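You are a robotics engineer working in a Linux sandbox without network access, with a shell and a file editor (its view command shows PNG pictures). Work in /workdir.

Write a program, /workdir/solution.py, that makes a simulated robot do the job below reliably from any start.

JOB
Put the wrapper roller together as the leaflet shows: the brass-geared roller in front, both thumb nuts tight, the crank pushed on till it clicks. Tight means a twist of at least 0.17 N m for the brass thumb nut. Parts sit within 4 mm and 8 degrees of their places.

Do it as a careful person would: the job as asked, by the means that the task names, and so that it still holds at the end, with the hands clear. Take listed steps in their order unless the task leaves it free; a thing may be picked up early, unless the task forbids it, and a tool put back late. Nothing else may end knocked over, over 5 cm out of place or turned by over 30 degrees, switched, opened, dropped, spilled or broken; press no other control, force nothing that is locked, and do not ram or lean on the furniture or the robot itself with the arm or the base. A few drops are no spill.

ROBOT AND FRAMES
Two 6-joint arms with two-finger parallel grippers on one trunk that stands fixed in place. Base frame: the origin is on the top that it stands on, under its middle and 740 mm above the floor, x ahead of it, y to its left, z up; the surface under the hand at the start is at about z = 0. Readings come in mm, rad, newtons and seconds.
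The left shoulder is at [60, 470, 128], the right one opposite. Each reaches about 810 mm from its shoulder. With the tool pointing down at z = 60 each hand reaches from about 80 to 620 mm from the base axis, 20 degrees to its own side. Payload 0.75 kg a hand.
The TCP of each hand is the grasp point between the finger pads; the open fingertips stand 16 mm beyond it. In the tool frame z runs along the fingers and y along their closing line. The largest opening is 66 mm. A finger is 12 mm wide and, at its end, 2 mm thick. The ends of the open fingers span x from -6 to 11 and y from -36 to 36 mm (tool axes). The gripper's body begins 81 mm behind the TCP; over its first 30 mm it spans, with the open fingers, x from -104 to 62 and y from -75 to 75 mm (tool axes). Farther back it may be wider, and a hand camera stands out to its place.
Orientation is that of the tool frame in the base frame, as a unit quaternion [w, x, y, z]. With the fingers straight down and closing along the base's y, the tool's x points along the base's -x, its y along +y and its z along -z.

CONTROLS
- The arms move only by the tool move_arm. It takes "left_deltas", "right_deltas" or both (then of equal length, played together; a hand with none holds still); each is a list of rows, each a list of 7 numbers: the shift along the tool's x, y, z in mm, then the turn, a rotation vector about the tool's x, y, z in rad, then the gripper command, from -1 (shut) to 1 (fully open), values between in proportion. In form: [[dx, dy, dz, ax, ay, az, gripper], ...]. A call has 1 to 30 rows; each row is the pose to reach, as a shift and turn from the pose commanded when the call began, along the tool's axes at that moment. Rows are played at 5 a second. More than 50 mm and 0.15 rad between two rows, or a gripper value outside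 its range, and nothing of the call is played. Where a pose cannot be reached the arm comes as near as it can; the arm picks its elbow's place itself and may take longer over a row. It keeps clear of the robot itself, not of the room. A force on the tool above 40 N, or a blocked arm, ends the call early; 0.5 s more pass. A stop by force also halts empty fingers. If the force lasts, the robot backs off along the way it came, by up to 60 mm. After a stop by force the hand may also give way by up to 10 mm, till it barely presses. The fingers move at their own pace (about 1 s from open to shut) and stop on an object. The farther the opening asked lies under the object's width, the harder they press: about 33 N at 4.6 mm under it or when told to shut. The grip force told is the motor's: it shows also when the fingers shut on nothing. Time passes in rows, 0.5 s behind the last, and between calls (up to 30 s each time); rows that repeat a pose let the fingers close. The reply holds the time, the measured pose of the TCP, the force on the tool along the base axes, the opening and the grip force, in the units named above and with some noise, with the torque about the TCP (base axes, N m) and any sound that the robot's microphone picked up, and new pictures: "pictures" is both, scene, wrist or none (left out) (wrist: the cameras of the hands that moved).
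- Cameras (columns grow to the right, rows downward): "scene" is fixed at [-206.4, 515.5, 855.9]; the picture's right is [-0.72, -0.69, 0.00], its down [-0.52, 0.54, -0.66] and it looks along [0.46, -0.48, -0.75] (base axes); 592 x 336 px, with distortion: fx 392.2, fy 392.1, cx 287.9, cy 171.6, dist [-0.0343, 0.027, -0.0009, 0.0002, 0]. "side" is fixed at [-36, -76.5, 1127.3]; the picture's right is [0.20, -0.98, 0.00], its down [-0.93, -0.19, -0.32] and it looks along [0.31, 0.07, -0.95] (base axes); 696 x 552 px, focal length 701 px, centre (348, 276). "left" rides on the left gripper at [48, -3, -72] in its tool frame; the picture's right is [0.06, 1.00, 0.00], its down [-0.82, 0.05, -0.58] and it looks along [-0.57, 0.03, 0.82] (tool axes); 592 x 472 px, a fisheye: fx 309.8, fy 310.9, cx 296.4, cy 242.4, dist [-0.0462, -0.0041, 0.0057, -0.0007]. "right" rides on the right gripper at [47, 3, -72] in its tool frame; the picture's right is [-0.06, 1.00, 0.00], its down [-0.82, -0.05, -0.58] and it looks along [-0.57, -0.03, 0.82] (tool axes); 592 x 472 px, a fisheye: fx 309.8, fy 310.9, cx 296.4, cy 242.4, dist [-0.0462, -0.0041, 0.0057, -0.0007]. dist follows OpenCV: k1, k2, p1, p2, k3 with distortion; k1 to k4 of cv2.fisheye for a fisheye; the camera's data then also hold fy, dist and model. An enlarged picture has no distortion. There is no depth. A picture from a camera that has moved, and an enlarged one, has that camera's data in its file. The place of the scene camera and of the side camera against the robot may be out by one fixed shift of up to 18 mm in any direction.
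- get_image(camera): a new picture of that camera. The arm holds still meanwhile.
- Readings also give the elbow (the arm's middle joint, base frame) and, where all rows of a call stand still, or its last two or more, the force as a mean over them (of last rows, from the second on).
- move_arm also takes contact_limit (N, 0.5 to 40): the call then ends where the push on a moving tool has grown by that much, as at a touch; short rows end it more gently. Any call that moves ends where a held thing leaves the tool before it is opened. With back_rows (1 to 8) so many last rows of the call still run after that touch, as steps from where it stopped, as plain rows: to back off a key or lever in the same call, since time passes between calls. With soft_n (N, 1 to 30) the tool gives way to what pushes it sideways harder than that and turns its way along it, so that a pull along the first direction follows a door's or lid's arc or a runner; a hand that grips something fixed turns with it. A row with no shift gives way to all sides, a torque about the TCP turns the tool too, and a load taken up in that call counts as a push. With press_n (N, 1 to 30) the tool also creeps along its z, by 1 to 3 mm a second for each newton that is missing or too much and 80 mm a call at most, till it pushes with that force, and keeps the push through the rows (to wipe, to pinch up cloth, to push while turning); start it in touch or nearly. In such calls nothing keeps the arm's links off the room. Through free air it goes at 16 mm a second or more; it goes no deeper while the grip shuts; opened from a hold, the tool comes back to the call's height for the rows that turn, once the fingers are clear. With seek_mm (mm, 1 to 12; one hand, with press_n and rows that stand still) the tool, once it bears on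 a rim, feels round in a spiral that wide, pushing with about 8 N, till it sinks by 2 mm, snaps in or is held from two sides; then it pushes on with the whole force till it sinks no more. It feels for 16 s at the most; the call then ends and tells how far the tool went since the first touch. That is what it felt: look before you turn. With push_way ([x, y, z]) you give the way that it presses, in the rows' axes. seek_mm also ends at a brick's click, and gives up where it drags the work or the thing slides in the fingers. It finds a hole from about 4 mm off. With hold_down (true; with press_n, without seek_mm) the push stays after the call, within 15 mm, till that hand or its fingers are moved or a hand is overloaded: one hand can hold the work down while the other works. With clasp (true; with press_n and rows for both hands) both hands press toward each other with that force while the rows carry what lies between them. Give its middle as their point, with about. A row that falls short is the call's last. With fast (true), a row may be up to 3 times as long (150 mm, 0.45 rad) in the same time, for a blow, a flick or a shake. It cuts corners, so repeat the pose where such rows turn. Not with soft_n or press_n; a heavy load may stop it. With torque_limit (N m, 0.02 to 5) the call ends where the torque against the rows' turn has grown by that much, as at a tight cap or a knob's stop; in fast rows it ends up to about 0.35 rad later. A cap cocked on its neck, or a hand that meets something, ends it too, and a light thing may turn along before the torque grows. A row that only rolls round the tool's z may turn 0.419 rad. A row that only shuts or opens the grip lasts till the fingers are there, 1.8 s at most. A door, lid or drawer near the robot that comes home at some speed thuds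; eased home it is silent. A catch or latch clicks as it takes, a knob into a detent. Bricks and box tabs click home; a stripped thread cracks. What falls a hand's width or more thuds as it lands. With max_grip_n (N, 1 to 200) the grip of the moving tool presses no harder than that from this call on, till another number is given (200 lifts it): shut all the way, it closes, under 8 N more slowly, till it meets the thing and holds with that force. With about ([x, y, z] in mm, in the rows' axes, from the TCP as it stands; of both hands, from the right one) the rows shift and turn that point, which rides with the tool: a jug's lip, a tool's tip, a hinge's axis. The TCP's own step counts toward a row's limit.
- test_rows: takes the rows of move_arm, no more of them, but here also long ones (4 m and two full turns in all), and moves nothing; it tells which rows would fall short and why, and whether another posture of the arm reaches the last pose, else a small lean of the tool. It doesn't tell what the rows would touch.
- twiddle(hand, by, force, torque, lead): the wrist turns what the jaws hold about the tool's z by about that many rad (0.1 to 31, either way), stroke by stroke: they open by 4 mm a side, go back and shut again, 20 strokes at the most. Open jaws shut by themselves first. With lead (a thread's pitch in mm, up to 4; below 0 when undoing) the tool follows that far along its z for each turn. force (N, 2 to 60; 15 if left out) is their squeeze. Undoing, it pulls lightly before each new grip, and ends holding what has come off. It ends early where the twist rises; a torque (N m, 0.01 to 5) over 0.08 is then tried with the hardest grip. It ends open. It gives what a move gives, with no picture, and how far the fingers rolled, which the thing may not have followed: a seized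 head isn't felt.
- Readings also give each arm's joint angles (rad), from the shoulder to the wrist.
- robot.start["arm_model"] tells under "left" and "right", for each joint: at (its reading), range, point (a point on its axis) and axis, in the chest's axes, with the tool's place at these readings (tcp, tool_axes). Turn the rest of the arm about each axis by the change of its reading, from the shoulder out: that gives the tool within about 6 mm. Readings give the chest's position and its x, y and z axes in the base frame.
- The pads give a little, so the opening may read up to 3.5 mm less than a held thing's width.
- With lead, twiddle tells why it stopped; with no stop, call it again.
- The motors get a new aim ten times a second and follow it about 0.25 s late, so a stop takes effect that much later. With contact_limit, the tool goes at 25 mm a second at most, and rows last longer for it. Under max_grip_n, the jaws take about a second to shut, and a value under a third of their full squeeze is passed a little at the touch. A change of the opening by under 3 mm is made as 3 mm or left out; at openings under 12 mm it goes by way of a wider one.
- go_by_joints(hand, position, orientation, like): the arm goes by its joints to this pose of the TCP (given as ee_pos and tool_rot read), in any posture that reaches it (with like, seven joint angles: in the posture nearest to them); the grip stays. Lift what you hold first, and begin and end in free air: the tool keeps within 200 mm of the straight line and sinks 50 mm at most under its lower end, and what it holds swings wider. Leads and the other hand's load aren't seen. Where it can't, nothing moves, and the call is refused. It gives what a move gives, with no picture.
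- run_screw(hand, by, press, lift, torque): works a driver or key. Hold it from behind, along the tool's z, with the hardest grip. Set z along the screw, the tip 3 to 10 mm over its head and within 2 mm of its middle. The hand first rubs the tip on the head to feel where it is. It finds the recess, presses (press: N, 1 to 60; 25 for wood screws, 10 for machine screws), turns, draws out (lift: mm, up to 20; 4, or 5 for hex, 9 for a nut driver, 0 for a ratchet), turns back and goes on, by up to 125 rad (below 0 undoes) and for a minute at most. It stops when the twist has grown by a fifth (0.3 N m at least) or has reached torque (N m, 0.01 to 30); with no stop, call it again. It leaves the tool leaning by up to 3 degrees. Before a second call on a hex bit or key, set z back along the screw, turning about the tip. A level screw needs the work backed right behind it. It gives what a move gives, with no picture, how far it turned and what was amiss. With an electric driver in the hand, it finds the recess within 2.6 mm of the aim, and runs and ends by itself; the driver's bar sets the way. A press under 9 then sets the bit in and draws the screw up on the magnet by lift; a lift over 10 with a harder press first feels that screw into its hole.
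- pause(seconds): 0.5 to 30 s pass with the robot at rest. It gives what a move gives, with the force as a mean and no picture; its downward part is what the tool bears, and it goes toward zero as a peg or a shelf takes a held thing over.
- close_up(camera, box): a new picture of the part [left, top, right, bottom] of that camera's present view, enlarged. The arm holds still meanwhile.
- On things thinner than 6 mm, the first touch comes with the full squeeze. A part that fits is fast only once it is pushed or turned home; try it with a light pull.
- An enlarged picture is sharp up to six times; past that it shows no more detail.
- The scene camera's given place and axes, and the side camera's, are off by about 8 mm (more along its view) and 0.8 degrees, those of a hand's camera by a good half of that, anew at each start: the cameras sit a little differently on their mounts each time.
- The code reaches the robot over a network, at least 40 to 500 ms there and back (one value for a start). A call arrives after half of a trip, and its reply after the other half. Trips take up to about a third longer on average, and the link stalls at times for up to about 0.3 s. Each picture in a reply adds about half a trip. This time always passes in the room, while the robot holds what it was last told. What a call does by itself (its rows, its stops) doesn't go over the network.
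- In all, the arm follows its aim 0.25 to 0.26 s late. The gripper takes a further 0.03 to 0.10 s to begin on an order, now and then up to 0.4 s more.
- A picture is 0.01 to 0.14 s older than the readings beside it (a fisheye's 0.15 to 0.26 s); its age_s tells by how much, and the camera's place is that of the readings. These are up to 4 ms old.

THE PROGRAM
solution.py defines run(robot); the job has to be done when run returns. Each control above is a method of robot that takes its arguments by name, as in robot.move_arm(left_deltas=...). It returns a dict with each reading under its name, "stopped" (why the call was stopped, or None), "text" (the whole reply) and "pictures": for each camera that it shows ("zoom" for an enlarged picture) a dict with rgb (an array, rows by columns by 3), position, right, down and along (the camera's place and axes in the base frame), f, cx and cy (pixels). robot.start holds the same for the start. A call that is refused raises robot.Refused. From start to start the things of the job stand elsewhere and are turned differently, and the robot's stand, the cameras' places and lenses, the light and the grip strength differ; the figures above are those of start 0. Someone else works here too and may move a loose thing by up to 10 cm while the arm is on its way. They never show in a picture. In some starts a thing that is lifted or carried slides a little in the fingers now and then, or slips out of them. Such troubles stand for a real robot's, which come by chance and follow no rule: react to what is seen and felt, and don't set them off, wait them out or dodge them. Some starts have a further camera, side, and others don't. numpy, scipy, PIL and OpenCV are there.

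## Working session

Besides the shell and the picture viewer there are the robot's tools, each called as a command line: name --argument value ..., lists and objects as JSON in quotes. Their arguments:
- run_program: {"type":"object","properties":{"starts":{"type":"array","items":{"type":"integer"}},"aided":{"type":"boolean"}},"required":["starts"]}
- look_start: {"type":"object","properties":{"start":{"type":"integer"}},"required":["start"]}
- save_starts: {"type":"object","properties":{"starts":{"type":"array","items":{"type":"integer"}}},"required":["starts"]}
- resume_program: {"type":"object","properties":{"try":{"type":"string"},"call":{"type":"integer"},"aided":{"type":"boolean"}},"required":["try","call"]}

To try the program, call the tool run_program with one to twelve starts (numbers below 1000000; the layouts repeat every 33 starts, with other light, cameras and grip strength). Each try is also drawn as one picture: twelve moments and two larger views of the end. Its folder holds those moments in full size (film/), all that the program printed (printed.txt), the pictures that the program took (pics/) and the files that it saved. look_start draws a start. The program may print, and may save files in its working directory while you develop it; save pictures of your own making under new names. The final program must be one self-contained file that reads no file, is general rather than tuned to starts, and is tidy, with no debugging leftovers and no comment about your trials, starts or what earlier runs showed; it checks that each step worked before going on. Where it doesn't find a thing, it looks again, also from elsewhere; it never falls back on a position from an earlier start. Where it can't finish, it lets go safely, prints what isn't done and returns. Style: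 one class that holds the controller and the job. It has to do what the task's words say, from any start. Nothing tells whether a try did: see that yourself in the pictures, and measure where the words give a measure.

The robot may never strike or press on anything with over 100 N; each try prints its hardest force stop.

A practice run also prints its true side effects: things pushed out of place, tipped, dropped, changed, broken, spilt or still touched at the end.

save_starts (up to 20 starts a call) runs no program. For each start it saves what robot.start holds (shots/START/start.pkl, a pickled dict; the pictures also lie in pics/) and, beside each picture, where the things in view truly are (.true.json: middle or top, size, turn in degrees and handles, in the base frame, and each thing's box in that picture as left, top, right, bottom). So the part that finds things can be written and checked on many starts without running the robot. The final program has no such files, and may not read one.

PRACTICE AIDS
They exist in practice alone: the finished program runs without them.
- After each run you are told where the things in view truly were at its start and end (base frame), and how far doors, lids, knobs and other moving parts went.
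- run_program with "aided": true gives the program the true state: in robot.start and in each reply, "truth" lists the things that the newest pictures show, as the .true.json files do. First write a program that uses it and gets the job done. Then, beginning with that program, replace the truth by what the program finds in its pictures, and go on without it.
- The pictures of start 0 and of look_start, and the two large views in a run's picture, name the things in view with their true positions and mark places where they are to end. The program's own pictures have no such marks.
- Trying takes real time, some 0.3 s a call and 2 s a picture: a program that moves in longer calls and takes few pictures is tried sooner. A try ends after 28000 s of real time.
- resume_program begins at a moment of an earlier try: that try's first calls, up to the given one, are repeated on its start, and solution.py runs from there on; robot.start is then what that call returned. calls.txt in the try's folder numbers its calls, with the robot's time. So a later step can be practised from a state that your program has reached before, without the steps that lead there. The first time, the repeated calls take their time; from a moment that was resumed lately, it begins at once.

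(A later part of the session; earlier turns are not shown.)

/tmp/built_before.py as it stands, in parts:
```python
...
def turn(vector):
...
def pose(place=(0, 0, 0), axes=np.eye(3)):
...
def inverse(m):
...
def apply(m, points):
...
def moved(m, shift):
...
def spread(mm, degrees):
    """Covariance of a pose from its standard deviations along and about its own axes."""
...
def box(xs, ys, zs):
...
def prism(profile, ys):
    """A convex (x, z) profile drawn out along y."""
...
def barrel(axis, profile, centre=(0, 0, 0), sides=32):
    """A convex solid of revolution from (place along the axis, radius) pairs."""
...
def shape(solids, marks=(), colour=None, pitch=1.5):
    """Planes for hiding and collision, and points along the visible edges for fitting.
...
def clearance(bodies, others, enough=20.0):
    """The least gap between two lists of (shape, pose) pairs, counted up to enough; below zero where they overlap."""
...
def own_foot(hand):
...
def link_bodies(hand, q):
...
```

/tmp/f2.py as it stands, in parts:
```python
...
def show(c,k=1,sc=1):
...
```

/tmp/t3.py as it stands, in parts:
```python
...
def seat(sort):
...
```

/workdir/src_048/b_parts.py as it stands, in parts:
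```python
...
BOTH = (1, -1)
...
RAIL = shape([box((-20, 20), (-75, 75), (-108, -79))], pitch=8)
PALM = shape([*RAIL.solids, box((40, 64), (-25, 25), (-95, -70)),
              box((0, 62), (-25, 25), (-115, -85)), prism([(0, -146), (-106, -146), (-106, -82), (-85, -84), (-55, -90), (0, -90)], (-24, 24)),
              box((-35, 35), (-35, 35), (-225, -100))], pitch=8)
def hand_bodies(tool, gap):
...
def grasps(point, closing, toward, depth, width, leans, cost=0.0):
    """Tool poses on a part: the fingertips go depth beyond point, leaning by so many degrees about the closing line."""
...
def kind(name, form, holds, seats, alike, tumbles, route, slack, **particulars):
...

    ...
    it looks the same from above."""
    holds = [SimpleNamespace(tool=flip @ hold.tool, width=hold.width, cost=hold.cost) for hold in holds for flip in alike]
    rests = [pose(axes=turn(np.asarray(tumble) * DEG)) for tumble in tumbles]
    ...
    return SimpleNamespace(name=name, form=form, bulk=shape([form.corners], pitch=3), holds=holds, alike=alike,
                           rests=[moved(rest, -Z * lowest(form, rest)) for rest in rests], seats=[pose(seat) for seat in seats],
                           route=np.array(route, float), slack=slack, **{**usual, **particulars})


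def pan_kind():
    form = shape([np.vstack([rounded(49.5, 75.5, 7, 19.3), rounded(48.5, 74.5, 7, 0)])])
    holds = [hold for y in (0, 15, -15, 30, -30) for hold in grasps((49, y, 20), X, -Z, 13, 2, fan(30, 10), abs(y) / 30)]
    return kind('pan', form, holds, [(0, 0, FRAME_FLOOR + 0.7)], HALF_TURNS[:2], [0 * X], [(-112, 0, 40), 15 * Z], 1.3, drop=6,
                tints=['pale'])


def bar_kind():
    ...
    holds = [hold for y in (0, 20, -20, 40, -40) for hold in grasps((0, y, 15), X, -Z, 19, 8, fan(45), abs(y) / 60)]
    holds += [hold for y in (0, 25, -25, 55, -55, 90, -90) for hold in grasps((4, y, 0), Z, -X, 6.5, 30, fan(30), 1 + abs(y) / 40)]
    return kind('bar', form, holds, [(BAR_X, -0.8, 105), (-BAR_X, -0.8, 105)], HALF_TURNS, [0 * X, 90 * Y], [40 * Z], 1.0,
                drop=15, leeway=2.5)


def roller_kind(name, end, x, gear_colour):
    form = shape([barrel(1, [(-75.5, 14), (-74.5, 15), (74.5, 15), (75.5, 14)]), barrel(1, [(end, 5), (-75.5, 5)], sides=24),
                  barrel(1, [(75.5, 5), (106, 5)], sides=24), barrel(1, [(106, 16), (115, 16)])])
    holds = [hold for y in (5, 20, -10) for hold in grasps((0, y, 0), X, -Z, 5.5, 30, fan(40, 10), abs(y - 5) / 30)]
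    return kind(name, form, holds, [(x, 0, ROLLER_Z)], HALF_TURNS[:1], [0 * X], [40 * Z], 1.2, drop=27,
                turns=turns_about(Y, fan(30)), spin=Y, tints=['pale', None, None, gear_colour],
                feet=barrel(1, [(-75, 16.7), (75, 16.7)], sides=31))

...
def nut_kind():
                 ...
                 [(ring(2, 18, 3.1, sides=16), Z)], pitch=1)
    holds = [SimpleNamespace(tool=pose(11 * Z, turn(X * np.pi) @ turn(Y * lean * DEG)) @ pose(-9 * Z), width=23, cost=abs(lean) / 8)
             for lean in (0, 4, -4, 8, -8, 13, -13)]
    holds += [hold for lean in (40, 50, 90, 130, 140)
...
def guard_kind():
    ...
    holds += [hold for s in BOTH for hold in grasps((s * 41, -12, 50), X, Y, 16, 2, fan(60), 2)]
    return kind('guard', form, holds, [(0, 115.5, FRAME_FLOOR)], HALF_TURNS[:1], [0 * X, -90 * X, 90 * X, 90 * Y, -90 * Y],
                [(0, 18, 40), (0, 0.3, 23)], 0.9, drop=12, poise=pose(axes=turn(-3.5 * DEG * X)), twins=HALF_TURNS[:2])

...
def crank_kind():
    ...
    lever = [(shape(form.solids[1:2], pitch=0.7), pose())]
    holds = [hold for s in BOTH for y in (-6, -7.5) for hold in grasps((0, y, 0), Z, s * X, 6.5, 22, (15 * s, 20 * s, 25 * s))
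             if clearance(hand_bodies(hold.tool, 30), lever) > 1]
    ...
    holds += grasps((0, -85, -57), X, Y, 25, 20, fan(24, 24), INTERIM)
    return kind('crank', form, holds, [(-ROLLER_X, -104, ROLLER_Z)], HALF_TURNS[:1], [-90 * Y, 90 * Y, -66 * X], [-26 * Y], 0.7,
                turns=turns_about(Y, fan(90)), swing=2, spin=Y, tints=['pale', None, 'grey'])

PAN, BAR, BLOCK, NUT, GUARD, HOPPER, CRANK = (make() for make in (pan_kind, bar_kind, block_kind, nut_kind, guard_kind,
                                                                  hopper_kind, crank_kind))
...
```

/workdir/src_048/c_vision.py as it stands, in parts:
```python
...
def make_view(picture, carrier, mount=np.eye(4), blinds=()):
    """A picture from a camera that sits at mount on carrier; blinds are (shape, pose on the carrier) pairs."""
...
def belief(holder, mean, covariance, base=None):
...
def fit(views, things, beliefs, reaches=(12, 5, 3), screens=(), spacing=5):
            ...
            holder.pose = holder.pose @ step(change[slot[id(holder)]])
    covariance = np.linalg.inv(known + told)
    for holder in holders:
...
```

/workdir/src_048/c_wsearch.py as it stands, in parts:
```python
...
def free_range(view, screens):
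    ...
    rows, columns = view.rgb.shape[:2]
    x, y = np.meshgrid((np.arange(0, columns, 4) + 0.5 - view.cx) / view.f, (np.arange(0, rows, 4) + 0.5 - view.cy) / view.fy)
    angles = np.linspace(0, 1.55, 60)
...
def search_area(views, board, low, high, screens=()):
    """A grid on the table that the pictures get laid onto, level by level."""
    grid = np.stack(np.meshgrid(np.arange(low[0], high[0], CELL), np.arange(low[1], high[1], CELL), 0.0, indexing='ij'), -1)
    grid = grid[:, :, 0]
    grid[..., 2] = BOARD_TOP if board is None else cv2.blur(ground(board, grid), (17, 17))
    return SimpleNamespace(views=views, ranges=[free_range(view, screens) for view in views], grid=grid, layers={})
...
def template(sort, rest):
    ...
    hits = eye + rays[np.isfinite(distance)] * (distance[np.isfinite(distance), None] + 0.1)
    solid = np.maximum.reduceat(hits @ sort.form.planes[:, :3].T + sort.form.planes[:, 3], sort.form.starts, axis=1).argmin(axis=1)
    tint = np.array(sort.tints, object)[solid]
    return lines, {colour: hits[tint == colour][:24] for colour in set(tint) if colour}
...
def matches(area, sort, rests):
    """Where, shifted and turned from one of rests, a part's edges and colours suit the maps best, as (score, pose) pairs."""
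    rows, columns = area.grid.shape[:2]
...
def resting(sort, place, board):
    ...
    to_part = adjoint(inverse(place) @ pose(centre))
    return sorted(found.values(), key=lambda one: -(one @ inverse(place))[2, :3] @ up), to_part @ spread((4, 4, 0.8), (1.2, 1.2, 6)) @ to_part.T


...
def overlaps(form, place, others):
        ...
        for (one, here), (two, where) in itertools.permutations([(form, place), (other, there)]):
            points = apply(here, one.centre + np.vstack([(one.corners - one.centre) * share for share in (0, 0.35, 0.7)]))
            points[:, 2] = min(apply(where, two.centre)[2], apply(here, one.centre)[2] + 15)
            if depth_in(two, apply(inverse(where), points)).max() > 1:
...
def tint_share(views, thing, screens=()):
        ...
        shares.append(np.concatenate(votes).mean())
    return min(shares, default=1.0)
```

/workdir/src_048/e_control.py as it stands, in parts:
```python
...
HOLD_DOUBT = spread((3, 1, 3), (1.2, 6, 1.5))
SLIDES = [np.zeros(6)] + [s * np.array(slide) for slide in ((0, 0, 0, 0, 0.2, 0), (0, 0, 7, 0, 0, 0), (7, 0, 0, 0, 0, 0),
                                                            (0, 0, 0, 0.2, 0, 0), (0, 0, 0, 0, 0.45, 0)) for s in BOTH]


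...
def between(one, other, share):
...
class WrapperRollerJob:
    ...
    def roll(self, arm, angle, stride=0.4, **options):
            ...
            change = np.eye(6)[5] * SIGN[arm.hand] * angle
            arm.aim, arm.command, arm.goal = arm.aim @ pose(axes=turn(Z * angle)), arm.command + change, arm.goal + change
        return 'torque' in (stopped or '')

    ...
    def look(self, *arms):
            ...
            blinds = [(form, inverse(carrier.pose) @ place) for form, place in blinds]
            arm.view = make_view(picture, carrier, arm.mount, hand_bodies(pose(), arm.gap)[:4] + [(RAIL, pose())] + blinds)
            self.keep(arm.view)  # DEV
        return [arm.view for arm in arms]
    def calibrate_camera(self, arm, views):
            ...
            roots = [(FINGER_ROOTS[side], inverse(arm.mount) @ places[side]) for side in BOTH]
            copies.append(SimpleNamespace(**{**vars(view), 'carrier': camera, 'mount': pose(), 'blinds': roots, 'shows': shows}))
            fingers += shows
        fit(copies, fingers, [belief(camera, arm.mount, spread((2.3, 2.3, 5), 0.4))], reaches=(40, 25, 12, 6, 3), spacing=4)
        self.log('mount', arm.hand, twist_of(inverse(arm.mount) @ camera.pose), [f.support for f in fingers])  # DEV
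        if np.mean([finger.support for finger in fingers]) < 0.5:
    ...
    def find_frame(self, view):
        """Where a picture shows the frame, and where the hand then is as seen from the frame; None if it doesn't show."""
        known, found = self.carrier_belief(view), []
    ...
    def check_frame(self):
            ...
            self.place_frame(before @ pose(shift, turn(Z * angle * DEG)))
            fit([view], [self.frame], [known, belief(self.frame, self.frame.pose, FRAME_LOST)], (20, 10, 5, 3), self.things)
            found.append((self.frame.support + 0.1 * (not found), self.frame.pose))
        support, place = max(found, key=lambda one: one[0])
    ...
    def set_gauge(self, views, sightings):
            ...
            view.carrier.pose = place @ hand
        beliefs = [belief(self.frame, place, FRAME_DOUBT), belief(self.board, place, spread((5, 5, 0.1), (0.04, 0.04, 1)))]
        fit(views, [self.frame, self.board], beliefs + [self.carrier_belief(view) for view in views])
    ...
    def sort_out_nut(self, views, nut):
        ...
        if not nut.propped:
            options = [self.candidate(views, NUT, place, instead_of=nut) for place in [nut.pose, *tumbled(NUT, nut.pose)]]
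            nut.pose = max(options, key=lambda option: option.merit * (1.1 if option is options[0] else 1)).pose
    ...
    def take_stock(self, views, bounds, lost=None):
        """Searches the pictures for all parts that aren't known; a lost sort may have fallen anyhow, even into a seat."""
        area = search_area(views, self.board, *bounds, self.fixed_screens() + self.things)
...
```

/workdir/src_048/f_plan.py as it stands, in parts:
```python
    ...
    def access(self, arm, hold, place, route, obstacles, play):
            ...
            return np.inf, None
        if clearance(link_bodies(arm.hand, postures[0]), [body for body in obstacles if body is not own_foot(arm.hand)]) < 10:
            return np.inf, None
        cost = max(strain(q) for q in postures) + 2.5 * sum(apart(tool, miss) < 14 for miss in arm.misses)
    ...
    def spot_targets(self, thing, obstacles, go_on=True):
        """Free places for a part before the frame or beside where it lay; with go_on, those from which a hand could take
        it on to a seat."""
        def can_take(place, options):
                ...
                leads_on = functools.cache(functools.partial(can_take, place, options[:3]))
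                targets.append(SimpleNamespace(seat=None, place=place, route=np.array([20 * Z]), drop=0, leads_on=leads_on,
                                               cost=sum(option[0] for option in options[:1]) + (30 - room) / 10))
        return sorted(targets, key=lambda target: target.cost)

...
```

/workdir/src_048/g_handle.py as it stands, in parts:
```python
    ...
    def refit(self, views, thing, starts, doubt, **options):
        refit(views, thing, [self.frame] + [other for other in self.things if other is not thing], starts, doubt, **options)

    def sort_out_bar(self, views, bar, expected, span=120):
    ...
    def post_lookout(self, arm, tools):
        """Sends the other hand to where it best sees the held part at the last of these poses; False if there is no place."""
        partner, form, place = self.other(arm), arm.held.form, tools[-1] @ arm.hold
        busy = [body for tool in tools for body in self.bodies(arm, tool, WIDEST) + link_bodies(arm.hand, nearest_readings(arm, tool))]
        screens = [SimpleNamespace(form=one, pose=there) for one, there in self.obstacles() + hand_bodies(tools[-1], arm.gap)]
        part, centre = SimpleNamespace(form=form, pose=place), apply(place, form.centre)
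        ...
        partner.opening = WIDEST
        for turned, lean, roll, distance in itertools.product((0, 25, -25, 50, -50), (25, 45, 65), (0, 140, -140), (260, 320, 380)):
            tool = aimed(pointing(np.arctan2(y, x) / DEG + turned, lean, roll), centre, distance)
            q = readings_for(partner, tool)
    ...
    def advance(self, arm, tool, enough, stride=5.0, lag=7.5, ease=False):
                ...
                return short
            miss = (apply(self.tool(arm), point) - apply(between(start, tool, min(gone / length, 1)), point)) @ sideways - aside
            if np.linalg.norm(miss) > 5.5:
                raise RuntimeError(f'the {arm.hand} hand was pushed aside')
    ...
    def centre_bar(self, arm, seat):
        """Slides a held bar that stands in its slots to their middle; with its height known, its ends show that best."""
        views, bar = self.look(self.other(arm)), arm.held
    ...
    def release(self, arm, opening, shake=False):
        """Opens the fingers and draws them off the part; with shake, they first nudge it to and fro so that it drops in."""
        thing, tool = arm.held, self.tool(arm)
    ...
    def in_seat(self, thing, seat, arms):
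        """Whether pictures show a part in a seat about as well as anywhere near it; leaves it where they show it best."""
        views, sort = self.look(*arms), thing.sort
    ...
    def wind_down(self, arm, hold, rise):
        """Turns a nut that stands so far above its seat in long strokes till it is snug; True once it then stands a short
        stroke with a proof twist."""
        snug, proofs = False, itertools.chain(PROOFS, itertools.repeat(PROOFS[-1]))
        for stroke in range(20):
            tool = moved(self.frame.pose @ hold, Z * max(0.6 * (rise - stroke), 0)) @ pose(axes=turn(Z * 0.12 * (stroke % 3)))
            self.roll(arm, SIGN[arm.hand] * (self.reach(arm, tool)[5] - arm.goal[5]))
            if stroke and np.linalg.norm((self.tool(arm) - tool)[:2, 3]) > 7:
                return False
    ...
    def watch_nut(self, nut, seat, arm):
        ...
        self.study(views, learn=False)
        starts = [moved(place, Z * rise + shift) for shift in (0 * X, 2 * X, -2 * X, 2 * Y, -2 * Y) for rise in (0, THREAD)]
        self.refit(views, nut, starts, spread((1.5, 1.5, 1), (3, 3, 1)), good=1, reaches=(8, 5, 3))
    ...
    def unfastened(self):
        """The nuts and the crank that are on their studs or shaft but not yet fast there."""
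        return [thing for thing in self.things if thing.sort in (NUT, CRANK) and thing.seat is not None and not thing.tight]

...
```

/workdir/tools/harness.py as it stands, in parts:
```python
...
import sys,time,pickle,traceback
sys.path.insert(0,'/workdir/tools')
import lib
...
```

```bash
cd /workdir && cat > /tmp/wrap.py <<'EOF'
import sys
sys.path.insert(0,'/workdir/tools')
from ed import sub
def br(f, before, after, indent):
    "break between before and after (joined by one space)"
    sub(f, before+' '+after, before+'\n'+' '*indent+after)
B,W,E,F,G='b_parts.py','c_wsearch.py','e_control.py','f_plan.py','g_handle.py'
sub(B,'''PALM = shape([*RAIL.solids, box((40, 64), (-25, 25), (-95, -70)),
              box((0, 62), (-25, 25), (-115, -85)), prism(''','''PALM = shape([*RAIL.solids, box((40, 64), (-25, 25), (-95, -70)), box((0, 62), (-25, 25), (-115, -85)),
              prism(''')
br(B,'width=hold.width, cost=hold.cost)','for hold in holds for flip in alike]',13)
sub(B,'''for rest in rests], seats=[pose(seat) for seat in seats],
                           route=np.array(route, float), slack=slack, **{**usual, **particulars})''','''for rest in rests],
                           seats=[pose(seat) for seat in seats], route=np.array(route, float), slack=slack,
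                           **{**usual, **particulars})''')
br(B,'for y in (0, 15, -15, 30, -30)','for hold in grasps((49',13)
sub(B,'''15 * Z], 1.3, drop=6,
                tints''','''15 * Z],
                1.3, drop=6, tints''')
br(B,'for y in (0, 25, -25, 55, -55, 90, -90)','for hold in grasps((4',14)
sub(B,'''[0 * X, 90 * Y], [40 * Z], 1.0,
                drop=15''','''[0 * X, 90 * Y],
                [40 * Z], 1.0, drop=15''')
sub(B,'''(75.5, 14)]), barrel(1, [(end, 5), (-75.5, 5)], sides=24),
                  barrel(1, [(75.5, 5), (106, 5)], sides=24), barrel''','''(75.5, 14)]),
                  barrel(1, [(end, 5), (-75.5, 5)], sides=24), barrel(1, [(75.5, 5), (106, 5)], sides=24),
                  barrel''')
sub(B,'''@ pose(-9 * Z), width=23, cost=abs(lean) / 8)
             for lean''','''@ pose(-9 * Z), width=23,
                             cost=abs(lean) / 8) for lean''')
sub(B,'''HALF_TURNS[:1], [0 * X, -90 * X, 90 * X, 90 * Y, -90 * Y],
                [(0, 18, 40), (0, 0.3, 23)], 0.9, drop=12, poise''','''HALF_TURNS[:1],
                [0 * X, -90 * X, 90 * X, 90 * Y, -90 * Y], [(0, 18, 40), (0, 0.3, 23)], 0.9, drop=12,
                poise''')
br(B,'for y in (-6, -7.5)','for hold in grasps((0, y, 0), Z, s',13)
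sub(B,'''-66 * X], [-26 * Y], 0.7,
                turns''','''-66 * X],
                [-26 * Y], 0.7, turns''')
br(W,'- view.cx) / view.f,','(np.arange(0, rows',23)
sub(W,'''    grid = np.stack(np.meshgrid(np.arange(low[0], high[0], CELL), np.arange(low[1], high[1], CELL), 0.0, indexing='ij'), -1)
    grid = grid[:, :, 0]
''','''    xs, ys = np.arange(low[0], high[0], CELL), np.arange(low[1], high[1], CELL)
    grid = np.stack(np.meshgrid(xs, ys, 0.0, indexing='ij'), -1)[:, :, 0]
''')
sub(W,'''    solid = np.maximum.reduceat(hits @ sort.form.planes[:, :3].T + sort.form.planes[:, 3], sort.form.starts, axis=1).argmin(axis=1)
''','''    heights = hits @ sort.form.planes[:, :3].T + sort.form.planes[:, 3]
    solid = np.maximum.reduceat(heights, sort.form.starts, axis=1).argmin(axis=1)
''')
sub(W,"Where, shifted and turned from one of rests, a part's edges and colours suit the maps best, as (score, pose) pairs.","Where a part, shifted and turned from one of rests, suits the maps best, as (score, pose) pairs.")
sub(W,'''    return sorted(found.values(), key=lambda one: -(one @ inverse(place))[2, :3] @ up), to_part @ spread((4, 4, 0.8), (1.2, 1.2, 6)) @ to_part.T
''','''    doubt = to_part @ spread((4, 4, 0.8), (1.2, 1.2, 6)) @ to_part.T
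    return sorted(found.values(), key=lambda one: -(one @ inverse(place))[2, :3] @ up), doubt
''')
sub(W,'''            points = apply(here, one.centre + np.vstack([(one.corners - one.centre) * share for share in (0, 0.35, 0.7)]))
''','''            inner = np.vstack([(one.corners - one.centre) * share for share in (0, 0.35, 0.7)])
            points = apply(here, one.centre + inner)
''')
sub(W,"    return min(shares, default=1.0)\n","    return min(shares, default=1.0)\n\n\n")
sub(E,'''SLIDES = [np.zeros(6)] + [s * np.array(slide) for slide in ((0, 0, 0, 0, 0.2, 0), (0, 0, 7, 0, 0, 0), (7, 0, 0, 0, 0, 0),
                                                            (0, 0, 0, 0.2, 0, 0), (0, 0, 0, 0, 0.45, 0)) for s in BOTH]
''','''SLIDES = [np.zeros(6)] + [s * size * np.eye(6)[axis] for axis, size in ((4, 0.2), (2, 7), (0, 7), (3, 0.2), (4, 0.45))
                          for s in BOTH]
''')
sub(E,'''            arm.aim, arm.command, arm.goal = arm.aim @ pose(axes=turn(Z * angle)), arm.command + change, arm.goal + change
''','''            arm.aim = arm.aim @ pose(axes=turn(Z * angle))
            arm.command, arm.goal = arm.command + change, arm.goal + change
''')
sub(E,'''            arm.view = make_view(picture, carrier, arm.mount, hand_bodies(pose(), arm.gap)[:4] + [(RAIL, pose())] + blinds)
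''','''            own = hand_bodies(pose(), arm.gap)[:4] + [(RAIL, pose())]
            arm.view = make_view(picture, carrier, arm.mount, own + blinds)
''')
sub(E,'''            copies.append(SimpleNamespace(**{**vars(view), 'carrier': camera, 'mount': pose(), 'blinds': roots, 'shows': shows}))
''','''            changes = dict(carrier=camera, mount=pose(), blinds=roots, shows=shows)
            copies.append(SimpleNamespace(**{**vars(view), **changes}))
''')
sub(E,'''        fit(copies, fingers, [belief(camera, arm.mount, spread((2.3, 2.3, 5), 0.4))], reaches=(40, 25, 12, 6, 3), spacing=4)
''','''        as_told = belief(camera, arm.mount, spread((2.3, 2.3, 5), 0.4))
        fit(copies, fingers, [as_told], reaches=(40, 25, 12, 6, 3), spacing=4)
''')
sub(E,"Where a picture shows the frame, and where the hand then is as seen from the frame; None if it doesn't show.","Where a picture shows the frame, and the hand as seen from the frame; None if it doesn't show.")
sub(E,'''            fit([view], [self.frame], [known, belief(self.frame, self.frame.pose, FRAME_LOST)], (20, 10, 5, 3), self.things)
''','''            beliefs = [known, belief(self.frame, self.frame.pose, FRAME_LOST)]
            fit([view], [self.frame], beliefs, (20, 10, 5, 3), self.things)
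''')
br(E,'[belief(self.frame, place, FRAME_DOUBT),','belief(self.board',19)
br(E,'instead_of=nut)','for place in [nut.pose',23)
sub(E,"Searches the pictures for all parts that aren't known; a lost sort may have fallen anyhow, even into a seat.","Searches the pictures for all parts not yet known; a lost sort may have fallen anyhow, even into a seat.")
sub(F,'''        if clearance(link_bodies(arm.hand, postures[0]), [body for body in obstacles if body is not own_foot(arm.hand)]) < 10:
''','''        beside_links = [body for body in obstacles if body is not own_foot(arm.hand)]
        if clearance(link_bodies(arm.hand, postures[0]), beside_links) < 10:
''')
sub(F,'''those from which a hand could take
        it on to a seat.''','''those from which a hand could
        take it on to a seat.''')
sub(F,'''                targets.append(SimpleNamespace(seat=None, place=place, route=np.array([20 * Z]), drop=0, leads_on=leads_on,
                                               cost=sum(option[0] for option in options[:1]) + (30 - room) / 10))
''','''                cost = sum(option[0] for option in options[:1]) + (30 - room) / 10
                targets.append(SimpleNamespace(seat=None, place=place, route=np.array([20 * Z]), drop=0,
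                                               leads_on=leads_on, cost=cost))
''')
sub(G,'''        refit(views, thing, [self.frame] + [other for other in self.things if other is not thing], starts, doubt, **options)
''','''        screens = [self.frame] + [other for other in self.things if other is not thing]
        refit(views, thing, screens, starts, doubt, **options)
''')
sub(G,"Sends the other hand to where it best sees the held part at the last of these poses; False if there is no place.","Sends the other hand to where it best sees the held part at the last of these poses; False if it can't.")
br(G,'busy = [body for tool in tools','for body in self.bodies',16)
br(G,'SimpleNamespace(form=one, pose=there)','for one, there in self.obstacles()',19)
sub(G,'''        for turned, lean, roll, distance in itertools.product((0, 25, -25, 50, -50), (25, 45, 65), (0, 140, -140), (260, 320, 380)):
''','''        stances = itertools.product((0, 25, -25, 50, -50), (25, 45, 65), (0, 140, -140), (260, 320, 380))
        for turned, lean, roll, distance in stances:
''')
sub(G,'''            miss = (apply(self.tool(arm), point) - apply(between(start, tool, min(gone / length, 1)), point)) @ sideways - aside
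''','''            due = apply(between(start, tool, min(gone / length, 1)), point)
            miss = (apply(self.tool(arm), point) - due) @ sideways - aside
''')
sub(G,"Slides a held bar that stands in its slots to their middle; with its height known, its ends show that best.","Slides a held bar that stands in its slots to their middle, which its ends show best at a known height.")
sub(G,"Opens the fingers and draws them off the part; with shake, they first nudge it to and fro so that it drops in.","Opens the fingers and draws them off the part; with shake, they first nudge it to and fro to drop it in.")
sub(G,"Whether pictures show a part in a seat about as well as anywhere near it; leaves it where they show it best.","Whether pictures show a part in a seat about as well as anywhere near; leaves it where they show it best.")
sub(G,'''True once it then stands a short
        stroke with''','''True once it then stands a
        short stroke with''')
sub(G,'''            tool = moved(self.frame.pose @ hold, Z * max(0.6 * (rise - stroke), 0)) @ pose(axes=turn(Z * 0.12 * (stroke % 3)))
''','''            tool = moved(self.frame.pose @ hold, Z * max(0.6 * (rise - stroke), 0))
            tool = tool @ pose(axes=turn(Z * 0.12 * (stroke % 3)))
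''')
br(G,'[moved(place, Z * rise + shift)','for shift in (0 * X, 2 * X',18)
br(G,'return [thing for thing in self.things','if thing.sort in (NUT, CRANK)',16)
sub('c_vision.py','''    covariance = np.linalg.inv(known + told)''','''    covariance = np.linalg.inv(known + told)''')
EOF
python3 /tmp/wrap.py && python3 tools/build.py /tmp/built.py && awk 'length>120 {print NR": "$0}' /tmp/built.py; grep -n "return sets\|= fit(\|e.found" src/*.py tools/harness.py tools/main_dev.py; python3 - <<'EOF'
import ast,difflib
def norm(p):
    t=ast.parse(open(p).read())
    for n in ast.walk(t):
        if isinstance(n,(ast.FunctionDef,ast.ClassDef)) and ast.get_docstring(n): n.body=n.body[1:]
    return ast.unparse(t).splitlines()
for l in difflib.unified_diff(norm('/tmp/built_before.py'),norm('/tmp/built.py'),lineterm='',n=0):
    if not l.startswith('@@'): print(l[:210])
EOF
```

```text
src/c_vision.py:156:    outline, of its other edges and of those across its y axis that were found. The long flanks of a roller mirror their
src/c_vision.py:205:                e.found = np.max((miss < 1) * np.minimum(1, 3 * e.weight), axis=1)
src/c_vision.py:206:                outline += list(e.found[e.free])
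src/c_vision.py:208:                inner += list(e.found[~e.free])
src/c_vision.py:209:                ends += list((e.found * e.weight[:, 0])[np.abs(e.across @ thing.pose[:3, 1]) > 0.25])
src/c_vision.py:212:    return sets
--- 
+++ 
-    grid = np.stack(np.meshgrid(np.arange(low[0], high[0], CELL), np.arange(low[1], high[1], CELL), 0.0, indexing='ij'), -1)
-    grid = grid[:, :, 0]
+    xs, ys = (np.arange(low[0], high[0], CELL), np.arange(low[1], high[1], CELL))
+    grid = np.stack(np.meshgrid(xs, ys, 0.0, indexing='ij'), -1)[:, :, 0]
-    solid = np.maximum.reduceat(hits @ sort.form.planes[:, :3].T + sort.form.planes[:, 3], sort.form.starts, axis=1).argmin(axis=1)
+    heights = hits @ sort.form.planes[:, :3].T + sort.form.planes[:, 3]
+    solid = np.maximum.reduceat(heights, sort.form.starts, axis=1).argmin(axis=1)
-    return (sorted(found.values(), key=lambda one: -(one @ inverse(place))[2, :3] @ up), to_part @ spread((4, 4, 0.8), (1.2, 1.2, 6)) @ to_part.T)
+    doubt = to_part @ spread((4, 4, 0.8), (1.2, 1.2, 6)) @ to_part.T
+    return (sorted(found.values(), key=lambda one: -(one @ inverse(place))[2, :3] @ up), doubt)
-            points = apply(here, one.centre + np.vstack([(one.corners - one.centre) * share for share in (0, 0.35, 0.7)]))
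+            inner = np.vstack([(one.corners - one.centre) * share for share in (0, 0.35, 0.7)])
+            points = apply(here, one.centre + inner)
-SLIDES = [np.zeros(6)] + [s * np.array(slide) for slide in ((0, 0, 0, 0, 0.2, 0), (0, 0, 7, 0, 0, 0), (7, 0, 0, 0, 0, 0), (0, 0, 0, 0.2, 0, 0), (0, 0, 0, 0, 0.45, 0)) for s in BOTH]
+SLIDES = [np.zeros(6)] + [s * size * np.eye(6)[axis] for axis, size in ((4, 0.2), (2, 7), (0, 7), (3, 0.2), (4, 0.45)) for s in BOTH]
-            arm.aim, arm.command, arm.goal = (arm.aim @ pose(axes=turn(Z * angle)), arm.command + change, arm.goal + change)
+            arm.aim = arm.aim @ pose(axes=turn(Z * angle))
+            arm.command, arm.goal = (arm.command + change, arm.goal + change)
-            arm.view = make_view(picture, carrier, arm.mount, hand_bodies(pose(), arm.gap)[:4] + [(RAIL, pose())] + blinds)
+            own = hand_bodies(pose(), arm.gap)[:4] + [(RAIL, pose())]
+            arm.view = make_view(picture, carrier, arm.mount, own + blinds)
-            copies.append(SimpleNamespace(**{**vars(view), 'carrier': camera, 'mount': pose(), 'blinds': roots, 'shows': shows}))
+            changes = dict(carrier=camera, mount=pose(), blinds=roots, shows=shows)
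+            copies.append(SimpleNamespace(**{**vars(view), **changes}))
-        fit(copies, fingers, [belief(camera, arm.mount, spread((2.3, 2.3, 5), 0.4))], reaches=(40, 25, 12, 6, 3), spacing=4)
+        as_told = belief(camera, arm.mount, spread((2.3, 2.3, 5), 0.4))
+        fit(copies, fingers, [as_told], reaches=(40, 25, 12, 6, 3), spacing=4)
-            fit([view], [self.frame], [known, belief(self.frame, self.frame.pose, FRAME_LOST)], (20, 10, 5, 3), self.things)
+            beliefs = [known, belief(self.frame, self.frame.pose, FRAME_LOST)]
+            fit([view], [self.frame], beliefs, (20, 10, 5, 3), self.things)
-        if clearance(link_bodies(arm.hand, postures[0]), [body for body in obstacles if body is not own_foot(arm.hand)]) < 10:
+        beside_links = [body for body in obstacles if body is not own_foot(arm.hand)]
+        if clearance(link_bodies(arm.hand, postures[0]), beside_links) < 10:
-                targets.append(SimpleNamespace(seat=None, place=place, route=np.array([20 * Z]), drop=0, leads_on=leads_on, cost=sum((option[0] for option in options[:1])) + (30 - room) / 10))
+                cost = sum((option[0] for option in options[:1])) + (30 - room) / 10
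+                targets.append(SimpleNamespace(seat=None, place=place, route=np.array([20 * Z]), drop=0, leads_on=leads_on, cost=cost))
-        refit(views, thing, [self.frame] + [other for other in self.things if other is not thing], starts, doubt, **options)
+        screens = [self.frame] + [other for other in self.things if other is not thing]
+        refit(views, thing, screens, starts, doubt, **options)
-        for turned, lean, roll, distance in itertools.product((0, 25, -25, 50, -50), (25, 45, 65), (0, 140, -140), (260, 320, 380)):
+        stances = itertools.product((0, 25, -25, 50, -50), (25, 45, 65), (0, 140, -140), (260, 320, 380))
+        for turned, lean, roll, distance in stances:
-            miss = (apply(self.tool(arm), point) - apply(between(start, tool, min(gone / length, 1)), point)) @ sideways - aside
+            due = apply(between(start, tool, min(gone / length, 1)), point)
+            miss = (apply(self.tool(arm), point) - due) @ sideways - aside
-            tool = moved(self.frame.pose @ hold, Z * max(0.6 * (rise - stroke), 0)) @ pose(axes=turn(Z * 0.12 * (stroke % 3)))
+            tool = moved(self.frame.pose @ hold, Z * max(0.6 * (rise - stroke), 0))
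+            tool = tool @ pose(axes=turn(Z * 0.12 * (stroke % 3)))
```

```bash
cd /workdir && sed -i 's/^    return sets$/    return sets  # DEV/' src/c_vision.py && python3 tools/build.py && python3 -c "
import time;t=time.time()
import solution;print('import ok',round(time.time()-t,1))" && python3 tools/unused.py solution.py; wc -l solution.py; grep -n "DEV\|open(\|truth" solution.py; cp solution.py final_049.py
```

```text
import ok 1.8
unused local reach {'self'}
unused local bodies {'self'}
unused local raised {'self'}
unused local calibrate_camera {'self'}
unused local viewpoint {'self'}
unused local access {'self'}
2035 solution.py
```

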